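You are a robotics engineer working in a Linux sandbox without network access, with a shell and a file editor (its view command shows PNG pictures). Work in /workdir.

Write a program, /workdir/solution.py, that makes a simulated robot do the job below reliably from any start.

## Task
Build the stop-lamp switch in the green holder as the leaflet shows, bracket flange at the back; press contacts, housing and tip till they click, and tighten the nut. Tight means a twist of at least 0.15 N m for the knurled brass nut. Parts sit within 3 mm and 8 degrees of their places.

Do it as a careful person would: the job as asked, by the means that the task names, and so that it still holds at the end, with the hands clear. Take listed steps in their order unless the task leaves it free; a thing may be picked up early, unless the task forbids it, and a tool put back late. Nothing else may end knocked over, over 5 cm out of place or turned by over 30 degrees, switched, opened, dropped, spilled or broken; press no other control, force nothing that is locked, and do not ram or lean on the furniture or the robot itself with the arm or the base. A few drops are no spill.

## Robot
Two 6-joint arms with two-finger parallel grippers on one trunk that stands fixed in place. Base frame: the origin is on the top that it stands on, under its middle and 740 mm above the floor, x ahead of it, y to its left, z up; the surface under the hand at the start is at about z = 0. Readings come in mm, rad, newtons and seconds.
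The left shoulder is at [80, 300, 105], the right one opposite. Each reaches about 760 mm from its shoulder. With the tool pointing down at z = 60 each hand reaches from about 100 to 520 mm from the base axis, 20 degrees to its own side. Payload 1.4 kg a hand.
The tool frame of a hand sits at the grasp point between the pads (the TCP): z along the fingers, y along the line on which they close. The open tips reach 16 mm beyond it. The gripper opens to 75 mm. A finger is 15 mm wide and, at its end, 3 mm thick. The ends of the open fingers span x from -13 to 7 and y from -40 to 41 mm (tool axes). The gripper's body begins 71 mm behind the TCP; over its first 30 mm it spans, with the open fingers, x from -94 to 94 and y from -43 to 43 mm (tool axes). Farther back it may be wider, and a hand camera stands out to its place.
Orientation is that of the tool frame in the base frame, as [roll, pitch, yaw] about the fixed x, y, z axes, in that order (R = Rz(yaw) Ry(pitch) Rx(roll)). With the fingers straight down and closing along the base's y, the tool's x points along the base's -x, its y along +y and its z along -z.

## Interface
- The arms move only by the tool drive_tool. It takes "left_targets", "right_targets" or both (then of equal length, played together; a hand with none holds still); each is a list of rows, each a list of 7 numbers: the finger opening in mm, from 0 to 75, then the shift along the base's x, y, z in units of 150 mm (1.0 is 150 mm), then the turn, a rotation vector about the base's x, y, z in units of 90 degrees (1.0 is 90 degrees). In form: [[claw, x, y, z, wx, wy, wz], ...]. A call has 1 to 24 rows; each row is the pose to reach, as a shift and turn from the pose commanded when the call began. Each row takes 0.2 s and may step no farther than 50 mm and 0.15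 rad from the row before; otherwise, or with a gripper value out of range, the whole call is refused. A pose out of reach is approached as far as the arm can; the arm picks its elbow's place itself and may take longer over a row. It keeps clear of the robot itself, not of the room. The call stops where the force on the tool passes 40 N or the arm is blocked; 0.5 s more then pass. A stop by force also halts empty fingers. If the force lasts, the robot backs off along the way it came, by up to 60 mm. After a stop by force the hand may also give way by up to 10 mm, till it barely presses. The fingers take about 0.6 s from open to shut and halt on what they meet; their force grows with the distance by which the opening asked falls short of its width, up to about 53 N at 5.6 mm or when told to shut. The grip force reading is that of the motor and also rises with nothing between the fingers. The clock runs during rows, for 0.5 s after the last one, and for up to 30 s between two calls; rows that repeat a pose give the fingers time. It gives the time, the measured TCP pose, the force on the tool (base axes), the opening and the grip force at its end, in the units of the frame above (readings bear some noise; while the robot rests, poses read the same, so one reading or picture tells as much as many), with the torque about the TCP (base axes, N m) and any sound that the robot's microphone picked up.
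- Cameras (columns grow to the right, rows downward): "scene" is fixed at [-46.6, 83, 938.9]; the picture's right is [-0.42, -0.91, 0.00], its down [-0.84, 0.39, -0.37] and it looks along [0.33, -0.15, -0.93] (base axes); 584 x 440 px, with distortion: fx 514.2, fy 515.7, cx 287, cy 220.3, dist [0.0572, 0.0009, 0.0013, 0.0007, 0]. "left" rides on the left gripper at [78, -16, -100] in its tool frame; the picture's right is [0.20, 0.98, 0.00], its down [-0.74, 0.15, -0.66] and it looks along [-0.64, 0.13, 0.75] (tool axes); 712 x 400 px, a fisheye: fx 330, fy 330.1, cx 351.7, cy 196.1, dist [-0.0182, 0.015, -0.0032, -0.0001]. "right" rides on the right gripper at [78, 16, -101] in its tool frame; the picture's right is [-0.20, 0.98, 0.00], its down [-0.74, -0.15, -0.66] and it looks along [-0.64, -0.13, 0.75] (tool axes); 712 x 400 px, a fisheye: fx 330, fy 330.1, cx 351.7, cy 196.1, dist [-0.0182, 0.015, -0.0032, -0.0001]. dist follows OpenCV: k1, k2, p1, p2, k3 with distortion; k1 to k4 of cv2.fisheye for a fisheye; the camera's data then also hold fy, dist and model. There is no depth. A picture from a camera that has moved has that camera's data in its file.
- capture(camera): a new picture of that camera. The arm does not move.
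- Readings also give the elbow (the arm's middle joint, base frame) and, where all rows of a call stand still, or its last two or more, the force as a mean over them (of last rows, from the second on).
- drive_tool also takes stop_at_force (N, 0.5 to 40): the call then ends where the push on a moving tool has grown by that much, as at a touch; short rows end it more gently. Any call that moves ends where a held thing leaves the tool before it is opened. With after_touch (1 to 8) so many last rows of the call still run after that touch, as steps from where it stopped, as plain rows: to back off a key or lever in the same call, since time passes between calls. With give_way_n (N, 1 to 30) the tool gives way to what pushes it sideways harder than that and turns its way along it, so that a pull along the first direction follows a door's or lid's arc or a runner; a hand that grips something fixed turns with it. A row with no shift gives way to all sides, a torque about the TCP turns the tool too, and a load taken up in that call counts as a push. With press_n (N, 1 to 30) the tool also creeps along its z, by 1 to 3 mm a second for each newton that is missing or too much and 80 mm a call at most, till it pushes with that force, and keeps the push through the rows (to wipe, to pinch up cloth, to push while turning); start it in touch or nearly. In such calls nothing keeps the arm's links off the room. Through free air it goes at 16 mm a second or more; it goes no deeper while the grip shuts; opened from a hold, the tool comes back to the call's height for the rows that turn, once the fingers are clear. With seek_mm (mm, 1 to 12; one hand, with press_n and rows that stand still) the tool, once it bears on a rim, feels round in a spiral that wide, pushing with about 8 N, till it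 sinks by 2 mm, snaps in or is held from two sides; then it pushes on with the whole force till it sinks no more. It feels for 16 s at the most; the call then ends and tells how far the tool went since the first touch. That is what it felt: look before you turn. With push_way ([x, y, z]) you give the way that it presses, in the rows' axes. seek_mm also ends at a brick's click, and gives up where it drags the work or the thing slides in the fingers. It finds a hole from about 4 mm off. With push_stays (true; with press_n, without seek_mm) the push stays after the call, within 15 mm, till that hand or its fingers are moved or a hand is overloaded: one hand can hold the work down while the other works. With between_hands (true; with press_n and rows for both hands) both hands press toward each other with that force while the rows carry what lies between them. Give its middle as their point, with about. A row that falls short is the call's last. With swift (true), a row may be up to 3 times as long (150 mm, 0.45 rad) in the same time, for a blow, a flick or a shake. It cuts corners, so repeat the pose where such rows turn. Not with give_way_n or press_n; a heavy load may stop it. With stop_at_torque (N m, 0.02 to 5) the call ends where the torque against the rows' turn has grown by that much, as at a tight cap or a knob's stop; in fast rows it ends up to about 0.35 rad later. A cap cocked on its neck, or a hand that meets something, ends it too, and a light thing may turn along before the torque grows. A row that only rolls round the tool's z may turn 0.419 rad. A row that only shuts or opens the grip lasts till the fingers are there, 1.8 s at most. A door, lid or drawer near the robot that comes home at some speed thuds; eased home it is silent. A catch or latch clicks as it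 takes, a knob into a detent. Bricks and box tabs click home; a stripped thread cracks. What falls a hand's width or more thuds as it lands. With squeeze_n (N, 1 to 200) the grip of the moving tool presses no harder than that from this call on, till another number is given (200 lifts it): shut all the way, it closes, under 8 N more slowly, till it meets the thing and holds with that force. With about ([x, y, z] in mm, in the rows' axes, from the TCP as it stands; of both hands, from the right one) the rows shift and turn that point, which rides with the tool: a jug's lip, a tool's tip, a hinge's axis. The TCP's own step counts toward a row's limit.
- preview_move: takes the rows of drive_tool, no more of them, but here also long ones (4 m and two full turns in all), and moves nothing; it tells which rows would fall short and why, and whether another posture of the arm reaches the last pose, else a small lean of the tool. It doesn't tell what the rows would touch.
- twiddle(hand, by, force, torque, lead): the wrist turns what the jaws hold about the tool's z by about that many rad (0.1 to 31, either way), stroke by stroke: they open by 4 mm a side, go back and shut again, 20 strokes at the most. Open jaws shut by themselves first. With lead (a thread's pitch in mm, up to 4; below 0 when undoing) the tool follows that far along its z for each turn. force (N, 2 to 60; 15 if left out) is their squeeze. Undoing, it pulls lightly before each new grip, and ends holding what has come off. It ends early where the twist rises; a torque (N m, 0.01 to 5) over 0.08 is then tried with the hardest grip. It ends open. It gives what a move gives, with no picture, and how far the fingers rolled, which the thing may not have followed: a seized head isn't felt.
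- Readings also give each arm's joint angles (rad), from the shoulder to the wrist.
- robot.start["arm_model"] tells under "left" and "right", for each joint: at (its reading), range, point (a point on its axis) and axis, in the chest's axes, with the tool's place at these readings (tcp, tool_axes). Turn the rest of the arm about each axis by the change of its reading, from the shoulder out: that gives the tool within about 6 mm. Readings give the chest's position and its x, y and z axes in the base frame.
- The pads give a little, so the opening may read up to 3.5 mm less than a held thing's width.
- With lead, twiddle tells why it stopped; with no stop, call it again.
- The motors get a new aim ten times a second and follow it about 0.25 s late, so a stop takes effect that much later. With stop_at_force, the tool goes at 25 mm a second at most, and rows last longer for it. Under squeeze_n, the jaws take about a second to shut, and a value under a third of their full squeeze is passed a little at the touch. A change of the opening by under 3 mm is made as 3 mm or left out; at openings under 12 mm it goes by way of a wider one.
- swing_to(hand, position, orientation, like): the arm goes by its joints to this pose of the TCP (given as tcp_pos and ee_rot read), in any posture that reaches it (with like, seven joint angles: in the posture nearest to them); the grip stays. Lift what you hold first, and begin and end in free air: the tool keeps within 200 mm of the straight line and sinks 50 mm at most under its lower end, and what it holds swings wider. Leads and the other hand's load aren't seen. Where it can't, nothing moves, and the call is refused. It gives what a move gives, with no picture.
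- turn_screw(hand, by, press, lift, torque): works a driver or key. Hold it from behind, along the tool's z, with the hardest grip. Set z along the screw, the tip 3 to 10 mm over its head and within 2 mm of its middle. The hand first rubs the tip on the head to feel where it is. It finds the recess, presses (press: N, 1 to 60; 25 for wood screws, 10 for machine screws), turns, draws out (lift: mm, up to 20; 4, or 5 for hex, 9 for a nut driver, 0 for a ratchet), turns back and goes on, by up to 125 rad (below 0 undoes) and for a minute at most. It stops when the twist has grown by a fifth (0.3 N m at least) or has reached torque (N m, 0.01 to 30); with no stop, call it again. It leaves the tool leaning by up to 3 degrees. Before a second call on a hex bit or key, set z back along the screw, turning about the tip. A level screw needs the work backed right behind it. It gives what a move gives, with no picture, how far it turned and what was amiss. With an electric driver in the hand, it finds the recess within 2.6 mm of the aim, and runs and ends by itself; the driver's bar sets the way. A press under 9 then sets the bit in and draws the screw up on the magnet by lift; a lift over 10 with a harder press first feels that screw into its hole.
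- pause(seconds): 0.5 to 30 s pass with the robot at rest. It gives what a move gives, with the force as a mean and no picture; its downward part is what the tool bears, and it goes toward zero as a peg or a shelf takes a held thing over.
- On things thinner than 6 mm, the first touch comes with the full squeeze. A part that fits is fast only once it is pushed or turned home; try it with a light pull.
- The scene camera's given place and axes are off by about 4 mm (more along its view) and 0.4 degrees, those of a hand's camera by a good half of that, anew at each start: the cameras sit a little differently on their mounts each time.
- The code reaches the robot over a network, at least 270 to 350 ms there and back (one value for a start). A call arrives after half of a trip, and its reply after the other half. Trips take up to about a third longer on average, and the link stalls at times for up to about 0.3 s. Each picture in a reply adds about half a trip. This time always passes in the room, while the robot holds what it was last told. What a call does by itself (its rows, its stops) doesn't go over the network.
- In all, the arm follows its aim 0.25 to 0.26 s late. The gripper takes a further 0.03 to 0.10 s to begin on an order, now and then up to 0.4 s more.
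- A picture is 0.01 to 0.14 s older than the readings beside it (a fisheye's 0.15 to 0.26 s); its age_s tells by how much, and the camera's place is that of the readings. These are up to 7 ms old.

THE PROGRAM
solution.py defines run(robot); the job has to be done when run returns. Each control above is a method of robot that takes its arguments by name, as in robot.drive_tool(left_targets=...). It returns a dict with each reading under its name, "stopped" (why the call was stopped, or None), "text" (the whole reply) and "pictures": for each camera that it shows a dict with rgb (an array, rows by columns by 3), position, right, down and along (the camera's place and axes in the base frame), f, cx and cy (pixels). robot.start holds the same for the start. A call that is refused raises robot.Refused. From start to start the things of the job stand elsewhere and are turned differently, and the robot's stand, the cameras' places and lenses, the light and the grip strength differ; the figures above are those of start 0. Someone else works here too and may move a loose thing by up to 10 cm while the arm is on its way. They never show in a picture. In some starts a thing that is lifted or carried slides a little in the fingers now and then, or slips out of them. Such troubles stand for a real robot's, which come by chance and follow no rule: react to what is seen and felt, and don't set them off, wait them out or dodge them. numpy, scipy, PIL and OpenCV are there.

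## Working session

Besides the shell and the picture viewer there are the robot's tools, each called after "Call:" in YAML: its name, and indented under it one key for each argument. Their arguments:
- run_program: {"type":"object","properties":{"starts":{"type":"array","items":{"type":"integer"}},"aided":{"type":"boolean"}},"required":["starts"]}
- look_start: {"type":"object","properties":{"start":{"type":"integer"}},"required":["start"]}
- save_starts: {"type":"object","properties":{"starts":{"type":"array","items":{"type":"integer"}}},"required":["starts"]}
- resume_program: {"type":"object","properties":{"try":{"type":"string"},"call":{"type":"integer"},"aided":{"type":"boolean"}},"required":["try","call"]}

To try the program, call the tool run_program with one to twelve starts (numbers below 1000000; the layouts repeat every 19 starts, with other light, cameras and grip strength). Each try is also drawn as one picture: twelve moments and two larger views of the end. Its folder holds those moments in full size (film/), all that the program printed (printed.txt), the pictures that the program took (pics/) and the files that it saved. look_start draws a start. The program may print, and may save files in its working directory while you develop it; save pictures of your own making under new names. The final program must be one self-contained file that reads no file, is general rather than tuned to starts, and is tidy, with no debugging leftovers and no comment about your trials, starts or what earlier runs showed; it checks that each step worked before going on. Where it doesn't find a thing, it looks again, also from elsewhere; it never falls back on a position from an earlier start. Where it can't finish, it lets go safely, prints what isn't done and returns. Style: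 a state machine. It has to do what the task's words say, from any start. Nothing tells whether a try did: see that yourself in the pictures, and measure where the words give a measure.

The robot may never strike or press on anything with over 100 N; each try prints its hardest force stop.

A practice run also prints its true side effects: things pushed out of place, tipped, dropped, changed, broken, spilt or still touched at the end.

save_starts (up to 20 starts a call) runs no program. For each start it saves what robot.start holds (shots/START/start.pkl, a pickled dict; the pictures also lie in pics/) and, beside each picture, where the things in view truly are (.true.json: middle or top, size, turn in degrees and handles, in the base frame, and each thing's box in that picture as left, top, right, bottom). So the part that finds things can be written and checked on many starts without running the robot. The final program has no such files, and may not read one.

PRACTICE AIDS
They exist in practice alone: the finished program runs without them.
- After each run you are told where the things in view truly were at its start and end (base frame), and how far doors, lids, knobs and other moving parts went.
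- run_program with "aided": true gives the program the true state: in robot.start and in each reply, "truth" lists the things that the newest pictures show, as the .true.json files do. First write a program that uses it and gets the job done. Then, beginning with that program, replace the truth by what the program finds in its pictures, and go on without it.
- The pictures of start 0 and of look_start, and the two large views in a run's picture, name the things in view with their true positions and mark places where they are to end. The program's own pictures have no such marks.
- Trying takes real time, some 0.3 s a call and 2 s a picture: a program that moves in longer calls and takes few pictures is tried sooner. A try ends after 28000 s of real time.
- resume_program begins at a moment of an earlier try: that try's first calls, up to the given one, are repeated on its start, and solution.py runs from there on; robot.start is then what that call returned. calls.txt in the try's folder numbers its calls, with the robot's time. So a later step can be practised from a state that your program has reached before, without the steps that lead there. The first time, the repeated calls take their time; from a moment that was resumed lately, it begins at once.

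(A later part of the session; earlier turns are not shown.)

```bash
cd /workdir && cat src/c_models.py src/d_arm.py | tail -c +29501; cat src/e_bench.py
```

```text
# ---------------------------------------------------------------------------- the bench

class Floor:
    """Where the cameras have seen bare table, and how high whatever covers the rest may be."""

    CELL = 4
    CORNER = np.array([-120, -640])

    def __init__(self):
        self.free = np.zeros((210, 320), bool)
        self.cells = np.dstack([*np.indices(self.free.shape)]) * self.CELL + self.CORNER
        self.heights = np.zeros(self.free.shape, np.float32)

    def carve(self, view):
        points = np.dstack([self.cells, np.zeros(self.free.shape)])
        pixels = view.project(points)
        rays = unit(points - view.eye)
        bare = sample(cv2.erode(view.tint("table"), np.ones((3, 3))), pixels) > 0.6
        self.free |= bare & view.shows(pixels) & (rays[..., 2] < -0.45) & (rays @ view.pose[:3, 2] > 0.3)

    def outline(self, shape, place, grow):
        """The cells under a shape."""
        mask = np.zeros(self.free.shape, np.uint8)
        for corners in shape.corners:
            hull = cv2.convexHull(np.float32(carry(place, corners)[:, :2] - self.CORNER)[:, ::-1] / self.CELL)
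            cv2.fillConvexPoly(mask, hull.round().astype(np.int32), 1)
        return cv2.distanceTransform(1 - mask, cv2.DIST_L2, 3) <= grow / self.CELL

    def explain(self, shape, place):
        top = min(60, carry(place, np.vstack(shape.corners))[:, 2].max())
        self.free |= self.outline(shape, place, 7 + 0.25 * top)

    def update(self, behind):
        """Large covered patches are the leaflets, leaning back from x = behind on, or the wall."""
        covered = cv2.morphologyEx(np.uint8(~self.free), cv2.MORPH_OPEN, np.ones((3, 3), np.uint8))
        large = cv2.morphologyEx(covered, cv2.MORPH_OPEN, np.ones((15, 15), np.uint8)) > 0
        large = (cv2.dilate(np.uint8(large), np.ones((7, 7), np.uint8)) & covered) > 0
        leaning = large & (self.cells[..., 0] > behind)
        run = np.zeros(self.free.shape)
        for row in range(1, len(run)):
            run[row] = (run[row - 1] + self.CELL) * leaning[row]
        beside = cv2.dilate(np.uint8(self.free & (self.cells[..., 0] > 170)), np.ones((131, 1), np.uint8))
        wall = np.roll(np.cumsum(beside, axis=1) == 0, 2, axis=1) & (self.cells[..., 1] < -440)
        wall[:, :2] = True
        self.small = (covered > 0) & ~large
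        self.heights = np.where(wall, 600, np.maximum(run * 1.45, 36 * self.small).clip(0, 270))
        self.beyond = cv2.erode(np.uint8(large), np.ones((7, 7), np.uint8)) > 0
        self.levels = np.r_[5:45:10, 50:300:15]
        self.gaps = np.array([cv2.distanceTransform(np.uint8(self.heights < level), cv2.DIST_L2, 5)
                              for level in self.levels]) * self.CELL - self.CELL / 2

    def cell(self, points):
        row, column = ((np.asarray(points)[..., :2] - self.CORNER) / self.CELL).round().astype(int).T
        return row.clip(0, self.free.shape[0] - 1), column.clip(0, self.free.shape[1] - 1)

    def distance(self, points):
        """About how far the points are from the things that no model explains."""
        aside = self.gaps[(slice(None), *self.cell(points))]
        above = points[:, 2] - self.levels[:, None] - 5
        return np.where(aside > 0, np.hypot(aside, above.clip(0)), above).min(axis=0)


class Bench:
    """The two arms, all that is known to stand on the table, and safe ways between it."""

    def __init__(self, robot):
        self.robot = robot
        self.right, self.left = Arm(robot, "right"), Arm(robot, "left")
        self.floor = Floor()
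        self.things = {"mast": (MAST, pose())}
        for arm in (self.right, self.left):
            self.things[arm.side + " foot"] = (FOOT, pose([*arm.base[:2], 0]))
        self.held, self.shunned = {}, []
        self.ceiling = 55

    @property
    def holder(self):
        return self.things["holder"][1]

    def other(self, arm):
        return self.left if arm is self.right else self.right

    def put(self, name, shape, place):
        self.things[name] = (shape, place)

    def loads(self):
        return [(self.held[arm.side][0], arm.tool @ self.held[arm.side][1])
                for arm in (self.right, self.left) if arm.side in self.held]

    def look(self, arm):
        view = arm.look()
        view.other_hands = self.other(arm).solids()
        return view

    def look_from_above(self):
        view = View(self.robot.capture(camera="scene")["pictures"]["scene"])
        view.other_hands = self.right.solids() + self.left.solids()
        return view

    def support(self, point):
        """The height of the fixtures' top, or of the table, under a point."""
        top, foot = np.array([[point[0], point[1], 40.0]]), np.array([point[0], point[1], 0.0])
        shares = [shape.first_hits(carry(inverse(place), top), carry(inverse(place), foot), 0)[0]
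                  for shape, place in self.fixtures()]
        return 40 * (1 - min([1] + shares))

    def fixtures(self):
        return [self.things[name] for name in ("holder", "rack", "stand") if name in self.things]

    def near(self, point, radius, skip=()):
        """The things that come within about a radius of a point."""
        found = []
        for name, (shape, place) in self.things.items():
            local = (point - place[:3, 3]) @ place[:3, :3]
            if name not in skip and norm(local - local.clip(shape.low, shape.high)) < radius:
                found.append((shape, place))
        return found

    def distance(self, points, skip=(), limit=60):
        """The least distance of some points from the known things."""
        middle = points.mean(axis=0)
        radius = np.linalg.norm(points - middle, axis=1).max()
        return min([limit] + [shape.distance(carry(inverse(place), points)).min()
                              for shape, place in self.near(middle, radius + limit, skip)])

    def room(self, points, skip=(), limit=60):
        """The least distance of some points from all that stands on the table."""
        return min(self.distance(points, skip, limit), self.floor.distance(points).min())

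    def finger_gap(self, tool, opening, skip=(), things=None):
        """How far the fingers keep from the table and the known things, finely measured."""
        fingers = [tool @ place for place in finger_places(opening)]
        points = np.vstack([carry(place, FINGER_SKIN) for place in fingers])
        least = min(8, points[:, 2].min()) if things is None else 8
        for shape, place in self.near(tool[:3, 3], 75 + opening / 2, skip) if things is None else things:
            local = carry(inverse(place), points)
            local = local[((local > shape.low - 8) & (local < shape.high + 8)).all(axis=1)]
            apart = shape.distance(local).min() if len(local) else 8
            if apart < least + 3 and shape not in (MAST, FOOT):
                skin = shape.skin(2)
                skin = skin[((skin > local.min(axis=0) - 8) & (skin < local.max(axis=0) + 8)).all(axis=1)] if len(local) else skin
                apart = min([apart] + [FINGER.distance(carry(inverse(finger) @ place, skin)).min(initial=8) for finger in fingers])
            least = min(least, apart)
        return float(least)

    def body_gap(self, arm, joints, skip=()):
        """How far the palm, the camera and the links keep from the table and the things."""
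        palm = carry(arm.true.forward(joints)[0], arm.palm.skin(18))
        balls = arm.balls(joints)[3:]
        gaps = [self.floor.distance(balls), MAST.distance(balls)]
        return float(min(palm[:, 2].min(), self.room(palm, skip), (np.array(gaps) - BALL_RADII[3:]).min()))

    def arm_gap(self, arm, joints, other_joints=None):
        """How far one arm keeps from the other, less the distance that the robot itself wants."""
        other = self.other(arm)
        postures = [(arm, joints), (other, other.joints if other_joints is None else other_joints)]
        balls = [a.balls(q) for a, q in postures]
        solids = [a.solids(a.true.forward(q)[0]) for a, q in postures]
        hands = [np.vstack([carry(place, shape.skin(18)) for shape, place in hand]) for hand in solids]
        gaps = [(cdist(*balls) - BALL_RADII - BALL_RADII[:, None]).min()]
        gaps += [(cdist(hand, centres) - BALL_RADII).min() for hand, centres in zip(hands, balls[::-1])]
        if np.linalg.norm(hands[0] - solids[1][-1][1][:3, 3], axis=1).min() < 220:
            gaps += [shape.distance(carry(inverse(place), hands[0])).min() for shape, place in solids[1]]
        return float(min(gaps)) - 12

    def clearance(self, arm, joints):
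        """How far an arm in a posture, with its load, keeps from everything."""
        tool = arm.true.forward(joints)[0]
        solids = arm.solids(tool, max(arm.opening, arm.grip))[:2]
        if arm.side in self.held:
            shape, seat = self.held[arm.side]
            solids.append((shape, tool @ seat))
        points = np.vstack([carry(place, shape.skin(7)) for shape, place in solids])
        return min(points[:, 2].min() - self.ceiling, self.room(points), self.body_gap(arm, joints),
                   self.arm_gap(arm, joints))

    def raised(self, arm, joints, rise, inward=0):
        """A posture with the hand higher and nearer the arm's base, leaning if it has to."""
        tool = arm.true.forward(joints)[0]
        radial = unit((tool[:3, 3] - arm.base) * [1, 1, 0])
        for lean in np.arange(0, 60, 4) * DEG:
            aim = nudged(tool, np.r_[rise * Z - inward * radial, np.cross(radial, Z) * lean])
            result = arm.true.solve(aim, joints)
            if arm.true.room(result) > 0.02:
                return result
        return None

    def path_clear(self, arm, waypoints, margin):
        """Whether the way keeps the margin; near its ends, as much of it as they have."""
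        postures = [waypoints[0]]
        for a, b in zip(waypoints, waypoints[1:]):
            count = int(np.abs((b - a) * [450, 400, 350, 250, 200, 130]).max() / 14) + 1
            postures += [a + (b - a) * (i + 1) / count for i in range(count)]
        ends = [self.clearance(arm, joints) for joints in (postures[0], postures[-1])]
        count = len(postures) - 1
        for index in sorted(range(1, count), key=lambda i: -(i & -i)):
            needed = min(margin, ends[0] + 2 * index - 3, ends[1] + 2 * (count - index) - 3)
            if self.clearance(arm, postures[index]) < needed:
                return False
        return True

    def route(self, arm, goal, margin=14, start=None):
        """Joint waypoints from where the arm is to a posture, over and round the things."""
        start = arm.joints if start is None else start
        if self.path_clear(arm, [start, goal], margin):
            return [goal]
        heights = [arm.true.forward(joints)[0][2, 3] for joints in (start, goal)]
        for inward, level in itertools.product((0, 60, 130), (70, 100, 130, 165, 210)):
            vias = []
            for joints, height in zip((start, goal), heights):
                top = self.raised(arm, joints, max(level - height, 0))
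                radius = norm((arm.true.forward(joints)[0][:3, 3] - arm.base)[:2])
                pull = min(inward, radius - 200)
                vias.append([top, self.raised(arm, top, 0, pull)] if pull > 0 and top is not None else [top])
            path = vias[0] + vias[1][::-1] + [goal]
            if all(joints is not None for joints in path) and self.path_clear(arm, [start] + path, margin):
                return path
        return None

    def go(self, arm, goal, margin=14):
        """Takes an arm to a posture, after the other arm has made room if it must."""
        path = None if self.arm_gap(arm, goal) < 5 else self.route(arm, goal, margin)
        other = self.other(arm)
        if path is None and np.abs(other.joints - self.parking(other)).max() > 0.15:
            aside = self.route(other, self.parking(other), 8)
            if aside is not None:
                other.travel(aside)
                path = self.route(arm, goal, margin)
        if path is None:
            path = self.route(arm, goal, 4)
        if path is not None:
            arm.travel(path)
        return path is not None

    def parking(self, arm):
        point = arm.base * [1, 1, 0] + [190, 70 * (arm is self.left), 125]
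        return arm.reach(pose(point, arm.attitude(point, 0)))

    def outlook(self, arm, target, distance, spin=0.0, tilt=0.0, lean=0.0, sight=(0, -0.25, 1)):
        """A free posture in which the camera sees a point in the given direction of its own."""
        for farther in (0, 20, 45, 80):
            for extra in np.arange(0, 50, 4) * DEG:
                rotation = arm.attitude(target, spin, lean + extra, tilt)
                eye = target - (distance + farther) * rotation @ arm.mount[:3, :3] @ unit(sight)
                joints = arm.reach(pose(eye - rotation @ arm.mount[:3, 3], rotation))
                if joints is not None:
                    if self.clearance(arm, joints) > 16:
                        return joints
                    break
        return None
```

```bash
cd /workdir && cat src/f_find.py src/g_plan.py
```

```text
# ---------------------------------------------------------------------------- finding things

def lying_flat(shift, yaw):
    """Firmness of a pose that may slide and turn on the table."""
    return stiffness([shift, shift, 0.05], [0.001, 0.001, yaw])


def blobs(view, tint, height, smallest, largest):
    """Places of the patches of a colour whose area, in mm^2 at that height, is in a range."""
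    mask = np.uint8(view.tint(tint) > 0.5)
    _, _, stats, centres = cv2.connectedComponentsWithStats(mask)
    found = []
    for area, pixel in zip(stats[1:, 4], centres[1:]):
        if area >= 3 and view.ray(pixel)[2] < -0.35:
            point = view.at_height(pixel, height)
            if smallest <= area * (norm(point - view.eye) / view.focal[0]) ** 2 <= largest:
                found.append(point)
    return found


def holder_candidates(view):
    """Poses of the holder that the scene picture allows, the likeliest first."""
    fits = []
    for point in blobs(view, "green", 20, 400, 4500):
        if not 120 < point[0] < 520 or abs(point[1]) > 450:
            continue
        place = pose(point * [1, 1, 0])
        pixel = view.project(place[:3, 3])
        search = Search(view, pixel, 12, span_in(view, HOLDER, place))
        tries = [(*search.peak(search.edge_scores(HOLDER, place @ spun(Z, yaw))), yaw)
                 for yaw in np.arange(-45, 46, 5) * DEG]
        score, shift, yaw = max(tries, key=lambda t: t[0])
        start = pose(view.at_height(pixel + shift, 0), turn(Z * yaw))
        fit = fit_thing([view], HOLDER, start, lying_flat(5, 0.1), reaches=NARROW)
        fits.append((score + fit.agreement, fit.pose))
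    return sorted(fits, key=lambda f: -f[0])


def register(bench, view, names=("holder", "rack", "stand"), rough=False):
    """Fits a hand camera's pose to the fixtures in its picture; False if they don't show."""
    others = [thing for name, thing in bench.things.items() if name not in names] + bench.loads()
    fixtures = [bench.things[name] for name in names if name in bench.things]
    counts = [len(view.seen_edges(*thing, others)[0]) * (norm(thing[1][:3, 3] - view.eye) < 330)
              for thing in fixtures]
    if sum(counts) < 70 and not rough:
        return False
    clearest = fixtures[int(np.argmax(counts))]
    fixtures = [thing for thing, count in zip(fixtures, counts) if count or rough]
    prior, fits = view.pose, []
    for depth, radius in ((0, 56), (-7, 56), (7, 56)) if rough else ((0, 0), (0, 16), (-3, 16), (3, 16)):
        view.pose = shifted(prior, depth * unit(clearest[1][:3, 3] - prior[:3, 3]))
        if radius:
            aim_camera(view, *clearest, radius, np.arange(-8, 9, 2) * DEG if rough else (0,))
        firmness = stiffness(12, 0.06) if rough else stiffness(2, 0.01)
        fits.append(fit_camera(view, fixtures, firmness, others, prior=None if rough else prior))
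        if fits[-1].agreement > 0.78:
            break
    fit = max(fits, key=lambda f: f.agreement)
    view.registered = fit.agreement > 0.55 and fit.count > 70
    view.pose = fit.pose if view.registered else prior
    if fit.agreement < 0.72 or norm(gap(fit.pose, prior)[:3]) > 2.2: note("register", view.arm.side, len(fits), round(fit.agreement, 2), fit.count, show(gap(fit.pose, prior)))  # dev
    if view.registered:
        view.arm.learn(view, fit.information)
    return view.registered


def colour_of(bench, view, kind, name):
    """Where a picture has the kind's colour, where it is open, and where known things have it too."""
    known = [thing for key, thing in bench.things.items() if key != name]
    opened = np.float32(1 - (cv2.dilate(view.mask(view.hands()), np.ones((7, 7), np.uint8)) | view.blind))
    alike = view.mask(known, tint=kind.tint) | view.mask([t for t in known if t[0].tints[0] is None])
    if kind.tint == "white":
        alike |= view.mask(known, tint="grey")
    alike = np.float32(cv2.dilate(alike, np.ones((3, 3), np.uint8)))
    return view.tint(kind.tint) * opened * (1 - alike), opened, alike


def seeds(bench, view, kind, name):
    """Places, at the height of the kind's middle, where a picture shows a patch that may be it."""
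    colour = colour_of(bench, view, kind, name)[0]
    mask = cv2.morphologyEx(np.uint8(colour > 0.45), cv2.MORPH_CLOSE, np.ones((3, 3), np.uint8))
    _, _, stats, centres = cv2.connectedComponentsWithStats(mask)
    height, found = carry(kind.rests[0], kind.centre)[2], []
    for area, pixel in zip(stats[1:, 4], centres[1:]):
        if area < 6 or view.ray(pixel)[2] > -0.5:
            continue
        point = view.at_height(pixel, height)
        share = area / (view.scale_at(point) * kind.size) ** 2
        near = -30 < point[0] < bench.holder[0, 3] + 230 and -420 < point[1] - bench.holder[1, 3] < 350
        if 0.035 < share < 1.6 and near and not bench.floor.beyond[bench.floor.cell(point)]:
            found.append(point)
    return found


def view_merit(view, kind, point):
    """How well a picture shows a thing at a place: large, from above and uncovered."""
    ring = point + kind.size / 2 * np.array([[0, 0, 0], [1, 0, 0], [-1, 0, 0], [0, 1, 0], [0, -1, 0]])
    free = view.shows(view.project(ring), 6) & ~view.hidden(ring, (), 2)
    steep = -unit(point - view.eye)[2]
    return view.scale_at(point) * free[0] * free.mean() ** 3 * min(1, 1.4 * steep) ** 2


class Finder:
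    """Tries poses of one thing on the part of a picture around a point."""

    def __init__(self, bench, view, kind, name, point, radius):
        self.bench, self.view, self.kind, self.name = bench, view, kind, name
        self.pixel, scale = view.project(point), view.scale_at(point)
        self.search = Search(view, self.pixel, radius * scale + 2, 0.75 * kind.size * scale + 12)
        colour, opened, self.alike = colour_of(bench, view, kind, name)
        self.colour, self.opened = self.search.cut(colour), self.search.cut(opened * (1 - self.alike))
        self.others = bench.near(point, 90, skip=(name,))

    def fill(self, place):
        return self.search.fill_scores(self.kind.shape, place, self.kind.tint, self.colour, self.opened)

    def slide(self, place):
        """The best score of a pose slid over its level, and that pose."""
        score, shift = self.search.peak(self.search.edge_scores(self.kind.shape, place) + 0.6 * self.fill(place))
        middle = carry(place, self.kind.centre)
        return score, shifted(place, self.view.at_height(self.view.project(middle) + shift, middle[2]) - middle)

    def judge(self, place, tilt=2 * DEG):
        """Fits a pose to the edges; its score from 0 to 1 and the fitted pose."""
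        firmness = stiffness([3, 3, 0.7], [tilt, tilt, 0.15 if self.kind.fold else 0.03 + 0.1 * abs(place[2, 0])])
        fit = fit_thing([self.view], self.kind.shape, place, firmness, self.others, (4, 3, 2.2, 1.6, 1.6))
        shift = np.round(self.view.project(carry(fit.pose, self.kind.centre)) - self.pixel).astype(int)
        shift = shift.clip(-self.search.radius, self.search.radius)
        middle = carry(fit.pose, self.kind.centre)
        centred = shifted(fit.pose, self.view.at_height(self.view.project(middle) - shift, middle[2]) - middle)
        fill = self.fill(centred)[shift[1] + self.search.radius, shift[0] + self.search.radius]
        outline = self.view.mask([(self.kind.shape, fit.pose)])
        share = 0.45 * (1 - (outline * self.alike).sum() / (outline.sum() + 1))
        return float((0.55 * fit.agreement * min(1, fit.count / 25) + share * fill) / (0.6 + 0.89 * share)), fit.pose

    def best(self, rests, levels=None, leaning=False):
        """The best of all turns of some rests, on the table or on a fixture, or leaning on something."""
        tries = []
        for rest in rests:
            height = carry(rest, self.kind.centre)[2]
            for level in self.levels(height) if levels is None else levels:
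                foot = self.view.at_height(self.pixel, level + height) - height * Z
                tries += [self.slide(pose(foot, turn(Z * yaw)) @ rest) for yaw in self.kind.yaws(rest)]
        tries.sort(key=lambda t: -t[0])
        judged = sorted((self.judge(place) for _, place in tries[:4]), key=lambda t: -t[0])
        score, place = judged[0]
        if leaning and score > 0.2 and self.bench.distance(carry(place, self.kind.corners), (self.name,)) < 5:
            for value, leaned in (self.judge(self.lean(start)) for _, start in judged):
                if value > max(score, judged[0][0] + 0.08):
                    score, place = value, leaned
        return score, place

    def lean(self, place):
        """The best pose with any tilt, moved along the line of sight till it touches something."""
        kind, view = self.kind, self.view
        firmness = stiffness([2.5, 2.5, 0.7], [0.2, 0.2, 0.15], pivot=place[:3, :3] @ kind.centre)
        place = hunt([view], kind, place, firmness, self.others).pose
        ray = unit(carry(place, kind.centre) - view.eye)
        for _ in range(4):
            skin = carry(place, kind.shape.skin(3))
            place = shifted(place, ray * min(skin[:, 2].min(), self.bench.distance(skin, (self.name,)) + 0.3))
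        return place

    def levels(self, height):
        levels = {0.0}
        for level in (0, 8, 20):
            top = self.bench.support(self.view.at_height(self.pixel, level + height))
            if abs(top - level) < 7:
                levels.add(round(top, 1))
        return levels


def homes(bench, kind):
    """Poses on the fixtures that are made for a kind of part."""
    rack, stand = (bench.things.get(name, (None, None))[1] for name in ("rack", "stand"))
    places = {"contact": [(rack, (0, y, 6)) for y in (-42, -4, 4, 42)],
              "plunger": [(rack, (0, y, 14.9)) for y in (-37.3, 37.3)],
              "washer": [(stand, (0, -32.3, 17))] + [(stand, (0, y, 4.9)) for y in (-12, -4, 4, 11)],
              "bracket": [(stand, (0, 31.6, 28))]}
    return [shifted(fixture, fixture[:3, :3] @ point) for key, entries in places.items() if KINDS[key] is kind
            for fixture, point in entries if fixture is not None]


def clusters(bench, views, kind, name):
    """One point for each place where the pictures show the kind's colour."""
    points = [(view_merit(view, kind, point), point) for view in views for point in seeds(bench, view, kind, name)]
    kept = []
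    for merit, point in sorted(points, key=lambda p: -p[0]):
        if merit > 0.3 and all(norm(point - other) > 4 + 0.25 * kind.size for other in kept):
            kept.append(point)
    return kept


def sighting(bench, views, kind, name, point, rests, levels=None, leaning=False):
    """The thing's best pose near a point, scored in the two pictures that show it best."""
    ranked = sorted(views, key=lambda view: -view_merit(view, kind, point))[:2]
    ranked = [view for view in ranked if view_merit(view, kind, point) > 0.3]
    if not ranked:
        return 0.0, None
    score, place = Finder(bench, ranked[0], kind, name, point, 3 + 0.25 * kind.size).best(rests, levels, leaning)
    if len(ranked) > 1 and score > 0.25:
        finder = Finder(bench, ranked[1], kind, name, carry(place, kind.centre), 2.5)
        score = 0.6 * score + 0.4 * finder.judge(finder.slide(place)[1])[0]
    return score, place


def candidates(bench, views, kind, name, rests, levels=None):
    return [sighting(bench, views, kind, name, point, rests, levels) for point in clusters(bench, views, kind, name)]


def locate_fixture(bench, views, name):
    """The pose of the rack or the stand that best fits all pictures of it, or None."""
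    kind, fits = KINDS[name], []
    for score, place in sorted(candidates(bench, views, kind, name, [pose()], [0.0]), key=lambda f: -f[0])[:4]:
        if score > 0.5:
            place = pose(place[:3, 3] * [1, 1, 0], turn(Z * heading(place[:3, 0])))
            near = [view for view in views if view.registered and view_merit(view, kind, place[:3, 3]) > 0.4]
            if near:
                clearest = max(near, key=lambda view: view_merit(view, kind, place[:3, 3]))
                place = Finder(bench, clearest, kind, name, carry(place, kind.centre), 9).slide(place)[1]
                fits.append(fit_thing(near, kind.shape, place, lying_flat(4, 0.05), bench.near(place[:3, 3], 150)))
    note("fixture", name, [(round(f.agreement, 2), f.count, show_pose(bench, f.pose)) for f in fits])  # dev
    fit = max(fits, key=lambda f: f.agreement, default=None)
    return fit.pose if fit is not None and fit.agreement > 0.45 else None


def locate(bench, views, kind, name, rests):
    """The (score, pose) pairs that the pictures offer for a part, the best first."""
    twins = [place[:3, 3] for key, (shape, place) in bench.things.items() if key != name and shape is kind.shape]

    def ranked(found):
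        return sorted((f for f in found if f[0] > 0 and all(norm(f[1][:3, 3] - twin) > 8 for twin in twins)),
                      key=lambda f: -f[0])

    found = ranked(sighting(bench, views, kind, name, carry(home, kind.centre), [pose()], [home[2, 3]])
                   for home in homes(bench, kind))
    if not found or found[0][0] < 0.62:
        found = ranked(found + candidates(bench, views, kind, name, rests))
    note("locate", name, len(found), [(round(s, 2), show_pose(bench, p)) for s, p in found[:3]])  # dev
    return found


# ---------------------------------------------------------------------------- choosing grips

FINGER_ENDS = np.vstack([carry(place, FINGER.corners[0]) for place in finger_places(0)])
STOPOVER_COST = 5.0


class Site:
    """A pose in which a part is taken or left, the lift above it and how far it may fall."""

    def __init__(self, name, kind, place, lift, drop=0.0, taking=False, final=False, lean_cost=1.0):
        self.name, self.kind, self.place = name, kind, place
        self.lift, self.drop, self.taking, self.final, self.lean_cost = lift, drop, taking, final, lean_cost
        self.onward = 0.0

    def holds(self, arm, grips):
        """For each grip, the ways of holding here that pass the quick tests, cheapest first."""
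        poses = np.array([grip.pose for grip in grips])
        widths = np.array([grip.width for grip in grips])
        result = {}
        for place in self.kind.variants(self.place):
            tools, rooms = place @ poses, {}
            ends = (tools[:, 2, :3] @ FINGER_ENDS.T).min(axis=1) + tools[:, 2, 3]
            ends = ends - np.abs(tools[:, 2, 1]) * (widths / 2 + 2) + self.drop
            for index in np.flatnonzero((tools[:, 2, 2] < -0.48) & (np.abs(tools[:, 2, 1]) < 0.5) & (ends > -0.3)):
                tool = tools[index]
                key = tuple(tool[:3, :2].round(3).ravel())
                if key not in rooms:
                    rooms[key] = min(arm.true.room(arm.true.guess(shifted(tool, lift * Z)) - arm.true.errors[:6])
                                     for lift in (0, self.lift))
                if rooms[key] > 0.01:
                    lean = np.arccos(min(1, -tool[2, 2])) / (25 * DEG)
                    cost = self.lean_cost * lean ** 2 + 6 * max(0, 0.16 - rooms[key]) + 2 * abs(tool[2, 1])
                    result.setdefault(grips[index], []).append(Hold(self, arm, grips[index], place, cost))
        return {grip: sorted(holds, key=lambda hold: hold.cost) for grip, holds in result.items()}


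class Hold:
    """One grip on a part at one site: where the tool is then and what that costs."""

    def __init__(self, site, arm, grip, place, cost):
        self.site, self.arm, self.grip, self.place, self.cost = site, arm, grip, place, cost
        self.tool = place @ grip.pose
        self.twin = inverse(site.place) @ place
        self.checked, self.opening, self.drop = False, grip.width + 8, 0.0

    def rank(self, doubt):
        return self.cost + (0 if self.checked else doubt)

    def check(self, bench):
        """Adds what tight room costs; infinite where the hand doesn't fit."""
        site, width, skip = self.site, self.grip.width, (self.site.name,)
        self.checked, plain, self.cost = True, self.cost, np.inf
        plain += sum(2.5 for tool in bench.shunned if norm(gap(tool, self.tool) * [1, 1, 1, 25, 25, 25]) < 14)
        if site.taking and bench.finger_gap(self.tool, width + 1.5, things=[(site.kind.shape, self.place)]) < 0:
            return
        flat = np.ptp(carry(self.place, site.kind.corners)[:, 2]) < 3
        spares, best = (9, 6, 4.5) if site.taking else (5, 3.6), np.inf
        for spare, drop in itertools.product(spares, np.linspace(0, site.drop, 4 if site.drop else 1)):
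            extra = 0.25 * (spares[0] - spare) + 0.2 * drop
            if extra >= best:
                continue
            tool = shifted(self.tool, drop * Z)
            near = min(bench.finger_gap(tool, opening, skip) for opening in (width, width + spare))
            if near < (-0.3 if flat else 0.4):
                continue
            aside = min(bench.finger_gap(shifted(tool, lift * Z), width + spare, skip) for lift in (3, 8, 16))
            tips = np.vstack([carry(tool @ place, FINGER.skin(7)) for place in finger_places(width + spare)])
            unknown = bench.floor.distance(tips).min()
            extra += 0.4 * max(0, 1.5 - near) + 0.6 * max(0, 4 - aside) + 0.5 * max(0, 5 - unknown)
            if aside > 0.4 and unknown > -3 and extra < best:
                best, self.opening, self.drop = extra, width + spare, drop
        postures = [self.arm.reach(shifted(self.tool, lift * Z)) for lift in (0, site.lift / 2, site.lift)
                    if np.isfinite(best)]
        if postures and all(joints is not None for joints in postures):
            body = min(bench.body_gap(self.arm, joints, skip) for joints in postures)
            self.cost = plain + best + 0.15 * max(0, 15 - body) if body > 3 else np.inf


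def cheapest(bench, choices, most=np.inf):
    """Of (cost, lists of holds) choices about the cheapest, as its cost and one hold of each list."""
    for checks in range(1200):
        doubt = 0.4 + 0.012 * checks
        live = [(cost + sum(holds[0].rank(doubt) for holds in lists), cost, lists) for cost, lists in choices
                if cost + sum(holds[0].cost for holds in lists) < most]
        if not live:
            break
        total, _, lists = min(live, key=lambda choice: choice[0])
        unchecked = [holds for holds in lists if not holds[0].checked]
        if not unchecked:
            return total, [holds[0] for holds in lists]
        unchecked[-1][0].check(bench)
        unchecked[-1].sort(key=lambda hold: hold.rank(doubt))
    return np.inf, None


def cheapest_move(bench, arm, source, targets, most=np.inf):
    """The cheapest pair of holds, with the same grip, at the source and at one of the targets."""
    takes = source.holds(arm, source.kind.grips)
    choices = [(site.onward + grip.cost, [takes[grip], leaves]) for site in targets if takes
               for grip, leaves in site.holds(arm, list(takes)).items()]
    return cheapest(bench, choices, most)


def cheapest_end(bench, arm, grip, targets):
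    """The cheapest hold at one of the targets with a grip that the hand already has, or None."""
    holds = cheapest(bench, [(site.onward, [ends]) for site in targets
                             for ends in site.holds(arm, [grip]).values()])[1]
    return holds and holds[0]


def free_spot(bench, arm, name, kind):
    """A bare place on the table where this hand leaves a part for the right hand."""
    spots = [np.array([x, y, 0.0]) for x in range(120, 420, 12) for y in range(-330, 100, 12)]

    def cost(spot):
        radius = norm((spot - bench.right.base)[:2])
        room = bench.room(np.array([spot + 3 * Z]), (name,), 90) - kind.size / 2
        stretch = max(0, norm((spot - arm.base)[:2]) - 380)
        return 3 * max(0, 55 - room) + 0.6 * abs(radius - 255) + stretch + 0.15 * norm(spot - bench.holder[:3, 3])

    return min(spots, key=cost)


def stopovers(bench, arm, seat):
    """Sites on the table from which a part gets to its seat, with the cost of the way on."""
    name, kind = seat.name, seat.kind
    spot = free_spot(bench, arm, name, kind)
    sites = [Site(name, kind, pose(spot, turn(Z * yaw)) @ rest, 30, drop=1.0)
             for rest in kind.rests if kind.steadiness(rest) > 0.41 for yaw in kind.yaws(rest)[::2]]
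    holds = {site: site.holds(bench.right, kind.grips) for site in sites}
    ahead = {grip: grip.cost + cheapest(bench, [(0, [ends])])[0]
             for grip, ends in seat.holds(bench.right, [g for g in kind.grips if g.cost < 0.85]).items()}
    for site in sites:
        site.onward = np.inf
    for _ in range(3):
        for site in sites:
            site.onward = min([site.onward] + [STOPOVER_COST + starts[0].cost + ahead[grip]
                                               for grip, starts in holds[site].items() if grip in ahead])
        ahead = {}
        for site in sites:
            for grip, ends in holds[site].items():
                ahead[grip] = min(ahead.get(grip, np.inf), grip.cost + ends[0].cost + site.onward)
    return [site for site in sites if np.isfinite(site.onward)]


def way_to_watch(bench, shape, place, busy):
    """Waypoints to where the left camera sees a part and the holder from the side, or None."""
    arm, target = bench.left, carry(place, np.vstack(shape.corners).mean(axis=0))
    right_tool = bench.right.true.forward(busy[0])[0]
    right_eye = carry(right_tool, bench.right.mount[:3, 3])
    covers = bench.right.solids(right_tool) + bench.near(target, 200)
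    lowest = carry(place, shape.skin(3))
    lowest = lowest[lowest[:, 2] < lowest[:, 2].min() + 14]
    marks = carry(bench.holder, HOLDER.points[HOLDER.points[:, 2] > 7][::12]) + 0.5 * Z

    def merit(eye):
        shares = []
        for points in (lowest, marks):
            hidden = np.zeros(len(points), bool)
            for thing, at in covers:
                hidden |= thing.hides(carry(inverse(at), points), carry(inverse(at), eye), -0.3)
            shares.append(1 - hidden.mean())
        across = np.sin(angle_between(eye - target, right_eye - target))
        return shares[0] * min(1, 2 * shares[1]) * across * (200 / norm(eye - target)) ** 0.7

    def framed(camera):
        seen = unit(carry(inverse(camera), [target, bench.holder[:3, 3] + 15 * Z]))
        aside = np.abs(seen[:, 0])
        return ((aside < 0.68) & (seen[:, 1] > -0.42) & (seen[:, 1] < np.minimum(0.3, 0.8 * aside - 0.08))
                & (seen[:, 2] > 0)).all()

    def free(joints):
        return all(bench.arm_gap(arm, joints, other) > 9 for other in busy) and bench.clearance(arm, joints) > 8

    toward = heading(arm.base - target)
    eyes = [target + distance * np.array([np.cos(toward + a) * np.cos(e), np.sin(toward + a) * np.cos(e), np.sin(e)])
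            for distance in (200, 230, 260, 300) for a in np.arange(-40, 41, 13) * DEG
            for e in np.array([13, 21, 30, 40]) * DEG]
    camera = arm.tool @ arm.mount
    staying = merit(camera[:3, 3]) if framed(camera) and free(arm.joints) else 0
    for value, eye in sorted(((merit(eye), eye) for eye in eyes), key=lambda e: -e[0]):
        if staying > 0.8 * value:
            break
        options = []
        for lean, spin in itertools.product(np.arange(2, 80, 9) * DEG, np.arange(-100, 101, 25) * DEG):
            rotation = arm.attitude(eye, spin, lean)
            tool = pose(eye - rotation @ arm.mount[:3, 3], rotation)
            tips = carry(tool, TIP * Z)
            if tips[2] > bench.ceiling + 12 and tips[1] > target[1] + 35 and framed(tool @ arm.mount):
                options.append((-norm((tips - right_tool[:3, 3])[:2]), tool))
        for _, tool in sorted(options, key=lambda option: option[0])[:4]:
            joints = arm.reach(tool)
            path = bench.route(arm, joints, 7) if joints is not None and free(joints) else None
            if path is not None:
                return path
    return [] if staying else None
```

```bash
cd /workdir && cat src/h_setup.py; head -330 src/i_job.py
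```

```text
# ---------------------------------------------------------------------------- looking about

class Trouble(Exception):
    """A step could not be done."""


CALIBRATION_LOOKS = [(255, 0, 0, 0, 0), (230, 50, 0, 0, 0.3), (200, 95, 0, 0, 0), (205, 20, 20, 5, -0.4),
                     (205, -45, 0, 0, -0.3), (200, -95, 0, 0, 0), (205, -20, -18, 5, 0.4), (200, 0, 0, 22, 0)]


def fit_mounts(bench):
    """Draws both hands back and finds their cameras' seats from the open and the narrow fingers."""
    for arm in (bench.right, bench.left):
        views = [(View(bench.robot.start["pictures"][arm.side]), arm.opening)]
        arm.grip = 14.0
        arm.travel([bench.parking(arm)])
        views.append((arm.look(), arm.opening))
        score = arm.fit_mount(views)
        note(arm.side, "mount", round(score, 2), arm.mount[:3, 3].round(2))  # dev


def calibrate(bench, arm):
    """Looks at the holder from many postures to learn the arm's errors; gives the pictures."""
    views = []
    for distance, spin, tilt, lean, aside in CALIBRATION_LOOKS:
        goal = bench.outlook(arm, carry(bench.holder, 15 * Z), distance, spin * DEG * arm.sign,
                             tilt * DEG, lean * DEG, (aside, -0.22, 1))
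        if goal is not None and bench.go(arm, goal):
            view = bench.look(arm)
            if (len(arm.sightings) > 3 and register(bench, view)) or register(bench, view, rough=True):
                views.append(view)
    return views


def look_at(bench, arm, target, distance=225, spins=(0, 50, -50, 100)):
    """A picture of a place on the table, or None if the hand can't get a view of it."""
    for spin in spins:
        goal = bench.outlook(arm, target, distance, spin * DEG * arm.sign, sight=(0, -0.17, 1))
        if goal is not None and bench.go(arm, goal):
            view = bench.look(arm)
            register(bench, view)
            return view
    return None


def sweep(bench, arm, shift=0):
    """Yields pictures of the arm's half of the table."""
    for index, y in enumerate((-270, -140, -10) if arm is bench.right else (120, 250)):
        for x in (130, 260, 390)[::1 if index % 2 == 0 else -1]:
            target = np.array([x + shift, bench.holder[1, 3] + y - shift, 0])
            target[0] = max(target[0], arm.base[0] + np.sqrt(max(0, 160 ** 2 - (target[1] - arm.base[1]) ** 2)))
            spins = (60, 100, 0, -60) if x < 200 else (0, 50, -50, 100)
            view = look_at(bench, arm, target, spins=spins[::-1] if shift else spins)
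            if view is not None:
                yield view


def look_round(bench, point, distance):
    """Yields pictures of a place from two sides, taken by the hand that is better placed for it."""
    arms = sorted((bench.right, bench.left), key=lambda arm: norm(point - arm.base) - 90 * arm.sign)
    for spins in ((45, 80, 15, 120), (-45, -80, -15, -120)):
        for arm in arms:
            view = look_at(bench, arm, point, distance, spins)
            if view is not None:
                yield view
                break


def inspect(bench, kind, name, place):
    """Looks closely at what may be a part, however it lies; its score and its pose."""
    point = carry(place, kind.centre)
    views = list(look_round(bench, point, 185))
    found = [sighting(bench, views, kind, name, point, kind.rests, leaning=True)]
    found += [sighting(bench, views, kind, name, carry(home, kind.centre), [pose()], [home[2, 3]])
              for home in homes(bench, kind) if norm(carry(home, kind.centre) - point) < 15]
    score, place = max(found, key=lambda f: f[0])
    note("inspect", name, round(score, 2), place is not None and show_pose(bench, place))  # dev
    if place is not None: snap(Dev.job, views, [(kind.shape, place)])  # dev
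    return score, place


def search(bench, kind, name, point):
    """Looks for a part round a point, then all over the table; its pose, or None."""
    right, left = bench.right, bench.left
    right.grip = left.grip = 14.0
    beside = [] if point is None else [point * [1, 1, 0] + way for way in (0 * X, 70 * X, -70 * X, 70 * Y, -70 * Y)]
    rounds = [look_round(bench, spot, 250) for spot in beside]
    sweeps = [sweep(bench, arm, shift) for shift in (0, 50) for arm in (right, left)]
    inspected = []
    for view in itertools.chain(*rounds[:3], *sweeps[:2], *rounds[3:], *sweeps[2:]):
        for score, place in locate(bench, [view], kind, name, kind.rests)[:3]:
            centre = carry(place, kind.centre)
            if score > 0.42 and all(norm(centre - other) > 10 or score > old + 0.1 for other, old in inspected):
                inspected.append((centre, score))
                score, place = inspect(bench, kind, name, place)
                if score > 0.6:
                    return place
    return None


# ---------------------------------------------------------------------------- the leaflet

class Step:
    """One part of the leaflet: its seat on its host and the gates that it passes on the way there.

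    A gate is a height on the part's axis and a point of another thing that it has to meet.
    """

    def __init__(self, name, kind, host, seat, gates, drop=0.0, push=0.0, squeeze=40, yaw=0.0):
        self.name, self.kind, self.host, self.seat, self.gates = name, KINDS[kind], host, seat, gates
        self.drop, self.push, self.squeeze, self.yaw = drop, push, squeeze, yaw


PLUNGER_TOP, NECK_TOP = ("plunger", (0, 0, 41)), ("housing", (0, 0, 51))
STEPS = [
    Step("base", "base", "holder", (0, 0, 11), [(0, "holder", (0, 0, 23))]),
    Step("right contact", "contact", "base", (0, -9, 4.2), [(0, "base", (0, -9, 18.2))], push=28, squeeze=50),
    Step("left contact", "contact", "base", (0, 9, 4.2), [(0, "base", (0, 9, 18.2))], push=28, squeeze=50),
    Step("spring", "spring", "base", (0, 0, 18.2), [(0, "base", (0, 0, 28))], drop=4.5),
    Step("slider", "slider", "spring", (0, 0, 9.4), [(0, "spring", (0, 0, 13.9))], drop=1.0),
    Step("plunger", "plunger", "slider", (0, 0, 9.4), [(0, "slider", (0, 0, 15.9))]),
    Step("housing", "housing", "base", (0, 0, 14), [(0, *PLUNGER_TOP), (33, *PLUNGER_TOP), (0, "base", (0, 0, 18.2))],
         push=28, squeeze=50),
    Step("bracket", "bracket", "housing", (0, 0, 34.9), [(0, *PLUNGER_TOP), (0, *NECK_TOP)], drop=1.5,
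         yaw=2.5 * DEG),
    Step("washer", "washer", "housing", (0, 0, 36.9), [(0, *PLUNGER_TOP), (0, *NECK_TOP)], drop=6),
    Step("nut", "nut", "housing", (0, 0, 43.9), [(0, *PLUNGER_TOP), (0, *NECK_TOP)]),
    Step("tip", "tip", "plunger", (0, 0, 34), [(0, *PLUNGER_TOP)], push=28, squeeze=40)]
NUT_DOWN, NUT_TWIST, NUT_OPENING, STROKE = 38.9, 0.2, 33.0, 120 * DEG
SEARCH_ORDER = ["housing", "tip", "base", "right contact", "left contact", "slider", "bracket", "nut",
                "plunger", "spring", "washer"]


# ---------------------------------------------------------------------------- the job

class Job:
    """The state machine. Each state is a method that returns the next state."""

    MOST_TRIES = 12

    def __init__(self, robot):
        self.bench = Bench(robot)
        self.todo, self.done = list(STEPS), []
        self.tries = self.jams = 0
        self.hold = self.goal = None
        self.last_seen, self.views, self.twists, self.heights = {}, [], [], []
        self.surveyed = self.watching = self.threaded = self.pressed = False

    def run(self, state=None):
        state = state or self.set_up
        while state is not None:
            checkpoint(self, state)  # dev
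            try:
                state = state()
            except (Stopped, Trouble, self.bench.robot.Refused) as trouble:
                print(f"{self.step.name if self.todo else 'end'}: {trouble}")
                note("TROUBLE", Dev.state, trouble)  # dev
                self.tries += 1
                state = None if state == self.finish else self.recover if self.tries < self.MOST_TRIES else self.finish
        print("Not done: " + ", ".join(step.name for step in self.todo) if self.todo else "The switch is built.")

    @property
    def step(self):
        return self.todo[0]

    # ------------------------------------------------------------------------ states

    def set_up(self):
        """Finds the cameras' seats, the holder and the arms' errors, and looks over the table."""
        bench = self.bench
        if not self.tries:
            fit_mounts(bench)
        above = bench.look_from_above()
        places = holder_candidates(above)
        if not places:
            raise Trouble("the holder doesn't show")
        bench.put("holder", HOLDER, places[self.tries // 2 % len(places)][1])
        self.map_floor([above, View(bench.robot.start["pictures"]["scene"])])
        self.views = []
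        for arm in (bench.left, bench.right):
            arm.sightings = []
            views = calibrate(bench, arm)
            if len(views) < 4:
                raise Trouble("the hand cameras don't find the holder")
            self.map_floor(views)
            self.views += views + list(sweep(bench, arm))
            if arm is bench.left:
                bench.go(arm, bench.parking(arm))
        return self.survey

    def survey(self):
        """Finds the fixtures and the parts in the pictures taken so far."""
        bench, views = self.bench, self.views
        self.map_floor(views)
        for name in ("rack", "stand"):
            place = locate_fixture(bench, views, name)
            if place is not None:
                bench.put(name, KINDS[name].shape, place)
        for view in views:
            if not view.registered and not register(bench, view):
                view.pose = view.arm.true.forward(view.joints)[0] @ view.arm.mount
        for step in sorted(STEPS, key=lambda step: SEARCH_ORDER.index(step.name)):
            for score, place in locate(bench, views, step.kind, step.name, step.kind.rests[:1])[:1]:
                if score > 0.62:
                    bench.put(step.name, step.kind.shape, place)
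                elif score > 0.3:
                    self.last_seen[step.name] = carry(place, step.kind.centre)
        self.map_floor([])
        self.views, bench.ceiling, self.surveyed = [], 45, True
        return self.next_part

    def next_part(self):
        self.tries = self.jams = 0
        self.hold = self.goal = None
        self.threaded, self.bench.shunned = False, []
        return self.find if self.todo else self.finish

    def find(self):
        """Makes sure that the step's part has a known pose."""
        bench, step = self.bench, self.step
        if step.name not in bench.things:
            place = search(bench, step.kind, step.name, self.last_seen.get(step.name))
            if place is None:
                self.tries += self.MOST_TRIES // 2
                raise Trouble("it is nowhere to be seen")
            bench.put(step.name, step.kind.shape, place)
            bench.floor.explain(step.kind.shape, place)
            self.map_floor([])
        return self.plan

    def plan(self):
        """Chooses the hand, the grip and whether the part has to be put down on the way."""
        bench, step = self.bench, self.step
        place, seat = bench.things[step.name][1], self.seat_site()
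        lift = max(26, seat.lift) if norm((place - seat.place)[:2, 3]) < 15 else 26
        source = Site(step.name, step.kind, place, lift, taking=True)
        cost, holds = cheapest_move(bench, bench.right, source, [seat])
        for arm in (bench.right, bench.left):
            if cost > STOPOVER_COST + 3:
                other = cheapest_move(bench, arm, source, stopovers(bench, arm, seat), cost)
                cost, holds = min((cost, holds), other, key=lambda move: move[0])
        if holds is None:
            self.hold = None
            raise Trouble("no grip fits")
        self.hold, self.goal = holds
        note("plan", round(cost, 2), *[show_hold(bench, hold) for hold in holds])  # dev
        return self.take

    def take(self):
        """Closes in on the part with a new look at each height, grips it and lifts it."""
        bench, step, hold, arm = self.bench, self.step, self.hold, self.hold.arm
        arm.grip = hold.opening
        self.approach(arm, hold.tool, hold.site.lift)
        corners = carry(hold.place, step.kind.corners)[:, 2]
        hover = 1.2 * (np.ptp(corners) < 3)
        for lift in (corners.max() + 5 - carry(hold.tool, FINGER_ENDS)[:, 2].min(), hover + 1, hover):
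            place = self.sight(arm)
            tool = place @ hold.twin @ hold.grip.pose
            if norm(gap(tool, hold.tool) * [1, 1, 1, 25, 25, 25]) > 6:
                self.withdraw(arm)
                self.tries += 1
                return self.plan if self.tries < self.MOST_TRIES else self.finish
            miss = arm.settle(shifted(tool, lift * Z), 1.6 if lift > hover else 0.7)
            note("take", round(lift, 1), show(gap(shifted(tool, lift * Z), arm.tool)))  # dev
        if miss > 1.5:
            arm.settle(shifted(tool, (hover + 4) * Z))
            if arm.settle(shifted(tool, hover * Z)) > 1.7:
                raise Trouble("the fingers can't get down beside it")
        if hover:
            arm.glide(shifted(tool, -1.2 * Z), 0.0)
            note("touch", show(gap(tool, arm.tool)), arm.force)  # dev
        arm.set_grip(0, squeeze_n=step.squeeze)
        note("shut", arm.opening, hold.grip.width, arm.reply[arm.side + "_gripper_force"])  # dev
        if not -3.6 < arm.opening - hold.grip.width < 1.5:
            raise Trouble("the fingers didn't close on it as planned")
        seat = inverse(arm.tool) @ place @ hold.twin
        aside = carry(seat, carry(hold.grip.pose, 12 * Z))[1]
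        bench.held[arm.side] = (step.kind.shape, shifted(seat, -aside * Y))
        self.forget_part()
        arm.glide(shifted(arm.tool, hold.site.lift * Z))
        self.weigh(arm, [bench.look(arm)])
        return self.carry

    def carry(self):
        """Keeps to the plan if the hand has about the grip that was planned; else plans anew."""
        bench, arm = self.bench, self.hold.arm
        grip = self.grip()
        if self.goal is None or not grip.near(self.goal.grip):
            seat = self.seat_site()
            sites = [] if self.goal is None else [seat if self.goal.site.final else self.goal.site]
            self.goal = cheapest_end(bench, arm, grip, sites) or cheapest_end(bench, arm, grip, stopovers(bench, arm, seat))
            if self.goal is None:
                return self.let_fall
        self.hold = self.goal
        note("carry", show_hold(bench, self.hold))  # dev
        return self.align if self.hold.site.final else self.put_down

    def put_down(self):
        """Sets the part on the table, to be taken anew."""
        bench, hold, arm = self.bench, self.hold, self.hold.arm
        self.approach(arm, hold.tool, hold.site.lift)
        self.weigh(arm, [bench.look(arm)])
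        self.move_part(shifted(hold.place, 6 * Z))
        self.sink(hold.place, 4, hold.drop or -3, 1.2, 0.3)
        self.let_go(hold.place)
        self.tries += 0.5
        return self.find if self.tries < self.MOST_TRIES else self.finish

    def let_fall(self):
        """Lets a part that can't be set down slide from the fingers just over the table."""
        bench, step, arm = self.bench, self.step, self.hold.arm
        spot = free_spot(bench, arm, step.name, step.kind)
        tool = pose(spot, arm.attitude(spot, 0, 15 * DEG))
        points = np.vstack([FINGER_ENDS, carry(bench.held[arm.side][1], step.kind.corners)])
        tool = shifted(tool, (2 - carry(tool, points)[:, 2].min()) * Z)
        self.approach(arm, tool, 30)
        arm.glide(shifted(tool, 6 * Z), 0.9)
        arm.glide(tool)
        arm.set_grip(arm.opening + 14)
        self.forget_part(carry(tool, TIP * Z))
        del bench.held[arm.side]
        self.withdraw(arm, 15)
        self.tries += 1
        return self.find if self.tries < self.MOST_TRIES else self.finish

    def align(self):
        """Brings the part over its seat and the left camera beside it, and measures the grip."""
        bench, step, hold = self.bench, self.step, self.hold
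        self.approach(bench.right, hold.tool, hold.site.lift)
        busy = [bench.right.reach(shifted(hold.tool, lift * Z)) for lift in (hold.site.lift, 0)] + [bench.right.joints]
        path = way_to_watch(bench, step.kind.shape, shifted(hold.place, hold.site.lift * Z), busy)
        self.watching = path is not None
        if path:
            bench.left.travel(path)
        self.observe()
        if not self.grip().near(hold.grip):
            self.tries += 0.5
            return self.carry if self.tries < self.MOST_TRIES else self.finish
        self.move_part(shifted(self.gates()[0][1], 9 * Z), 0.9)
        return self.insert

    def insert(self):
        """Leads the part through its gates, with a new look and a new try where it stalls."""
        step, hold = self.step, self.hold
        index, stalls, hold.arm.sounds = 0, 0, ""
        while index < len(step.gates):
            rise, place = self.gates()[index]
            if self.rise() > rise + 2 or stalls:
                if self.rise() > rise + 6.5 and index:
                    self.sink(place, self.rise() - rise - 2.5, 4, 2.5)
                self.move_part(shifted(place, 4 * Z))
                self.observe()
                rise, place = self.gates()[index]
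            if self.sink(place, min(3, self.rise() - rise - 1), -min(4.5, rise - hold.drop), 1.1, 0.35):
                index, stalls = index + 1, 0
            else:
                stalls += 1
                note("stall", index, round(self.rise() - rise, 1))  # dev
                if stalls > 4:
                    raise Trouble("it jams at the entry")
        self.sink(self.seat() @ hold.twin, self.rise() - 2, hold.drop or -2.5, 1.8)
        note("sunk to", show(gap(self.part(), self.seat() @ hold.twin)))  # dev
        if self.rise() > hold.drop + (5.5 if step.push else 2.2):
            raise Trouble("it stops short of its seat")
        return self.press if step.push else self.release

    def press(self):
        """Pushes harder and harder till the part clicks."""
        step, arm = self.step, self.bench.right
        rest = arm.command
        for force in np.arange(4, step.push + 1, 4):
            if "snap" in arm.sounds:
                break
            command = rest + arm.load(-force * Z)
            arm.send([(arm.command + command) / 2, command, command, command])
            note("press", force, arm.force, show(gap(self.part(), self.seat() @ self.hold.twin)))  # dev
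        self.pressed = "snap" in arm.sounds
        arm.send([rest + share * (arm.command - rest) for share in (0.75, 0.5, 0.25, 0, 0)])
        return self.release

    def release(self):
        self.let_go(self.seat())
        return self.check

    def check(self):
        """Looks whether the part sits in its place; one that doesn't is taken again."""
        step = self.step
        if not self.in_place(step, self.watch(), sure=bool(step.push) and self.pressed):
            raise Trouble("it doesn't sit in its place")
        if step.push and not self.pressed and self.bench.things[step.name][1][2, 3] > self.seat()[2, 3] + 0.7:
            raise Trouble("it didn't click")
        return self.reach_nut if step.name == "nut" else self.tick_off

    def reach_nut(self):
        """Sets the open fingers round the nut."""
        bench, arm = self.bench, self.bench.right
        self.threaded, self.watching, arm.grip = True, False, NUT_OPENING
        bench.go(bench.left, bench.parking(bench.left), 8)
        self.approach(arm, self.nut_tool(0), 14)
        self.nut_height()
        arm.settle(shifted(self.nut_tool(0), 11 * Z), 1.3)
        self.twists, self.heights = [], []
        return self.run_down

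    def run_down(self):
        """One stroke with a grip so light that the fingers slip when the nut is down."""
        arm = self.bench.right
        self.grip_nut(10)
        arm.glide(shifted(self.nut_tool(STROKE), -0.6 * Z), 0.0)
        self.twists.append(arm.twist)
        arm.set_grip(NUT_OPENING)
        self.heights.append(self.nut_height())
        note("stroke", round(self.heights[-1], 2), self.twists[-1])  # dev
        down = sum(height < NUT_DOWN + 0.6 for height in self.heights)
        if down > 2 or (down and self.twists[-1] > np.median(self.twists) + 0.08):
            return self.tighten
        if len(self.heights) > 24:
            raise Trouble("it doesn't run down the thread")
        return self.run_down

    def tighten(self):
        """Turns on in small steps with a firm grip, till the twist stays well over that of the free nut."""
        arm, free = self.bench.right, np.median(self.twists)
        self.grip_nut(50)
        for angle in np.arange(2, 110, 2) * DEG:
            arm.glide(self.nut_tool(angle), 0.0)
            twists = [arm.twist - free]
            while twists[0] > 1.3 * NUT_TWIST and len(twists) < 5:
```

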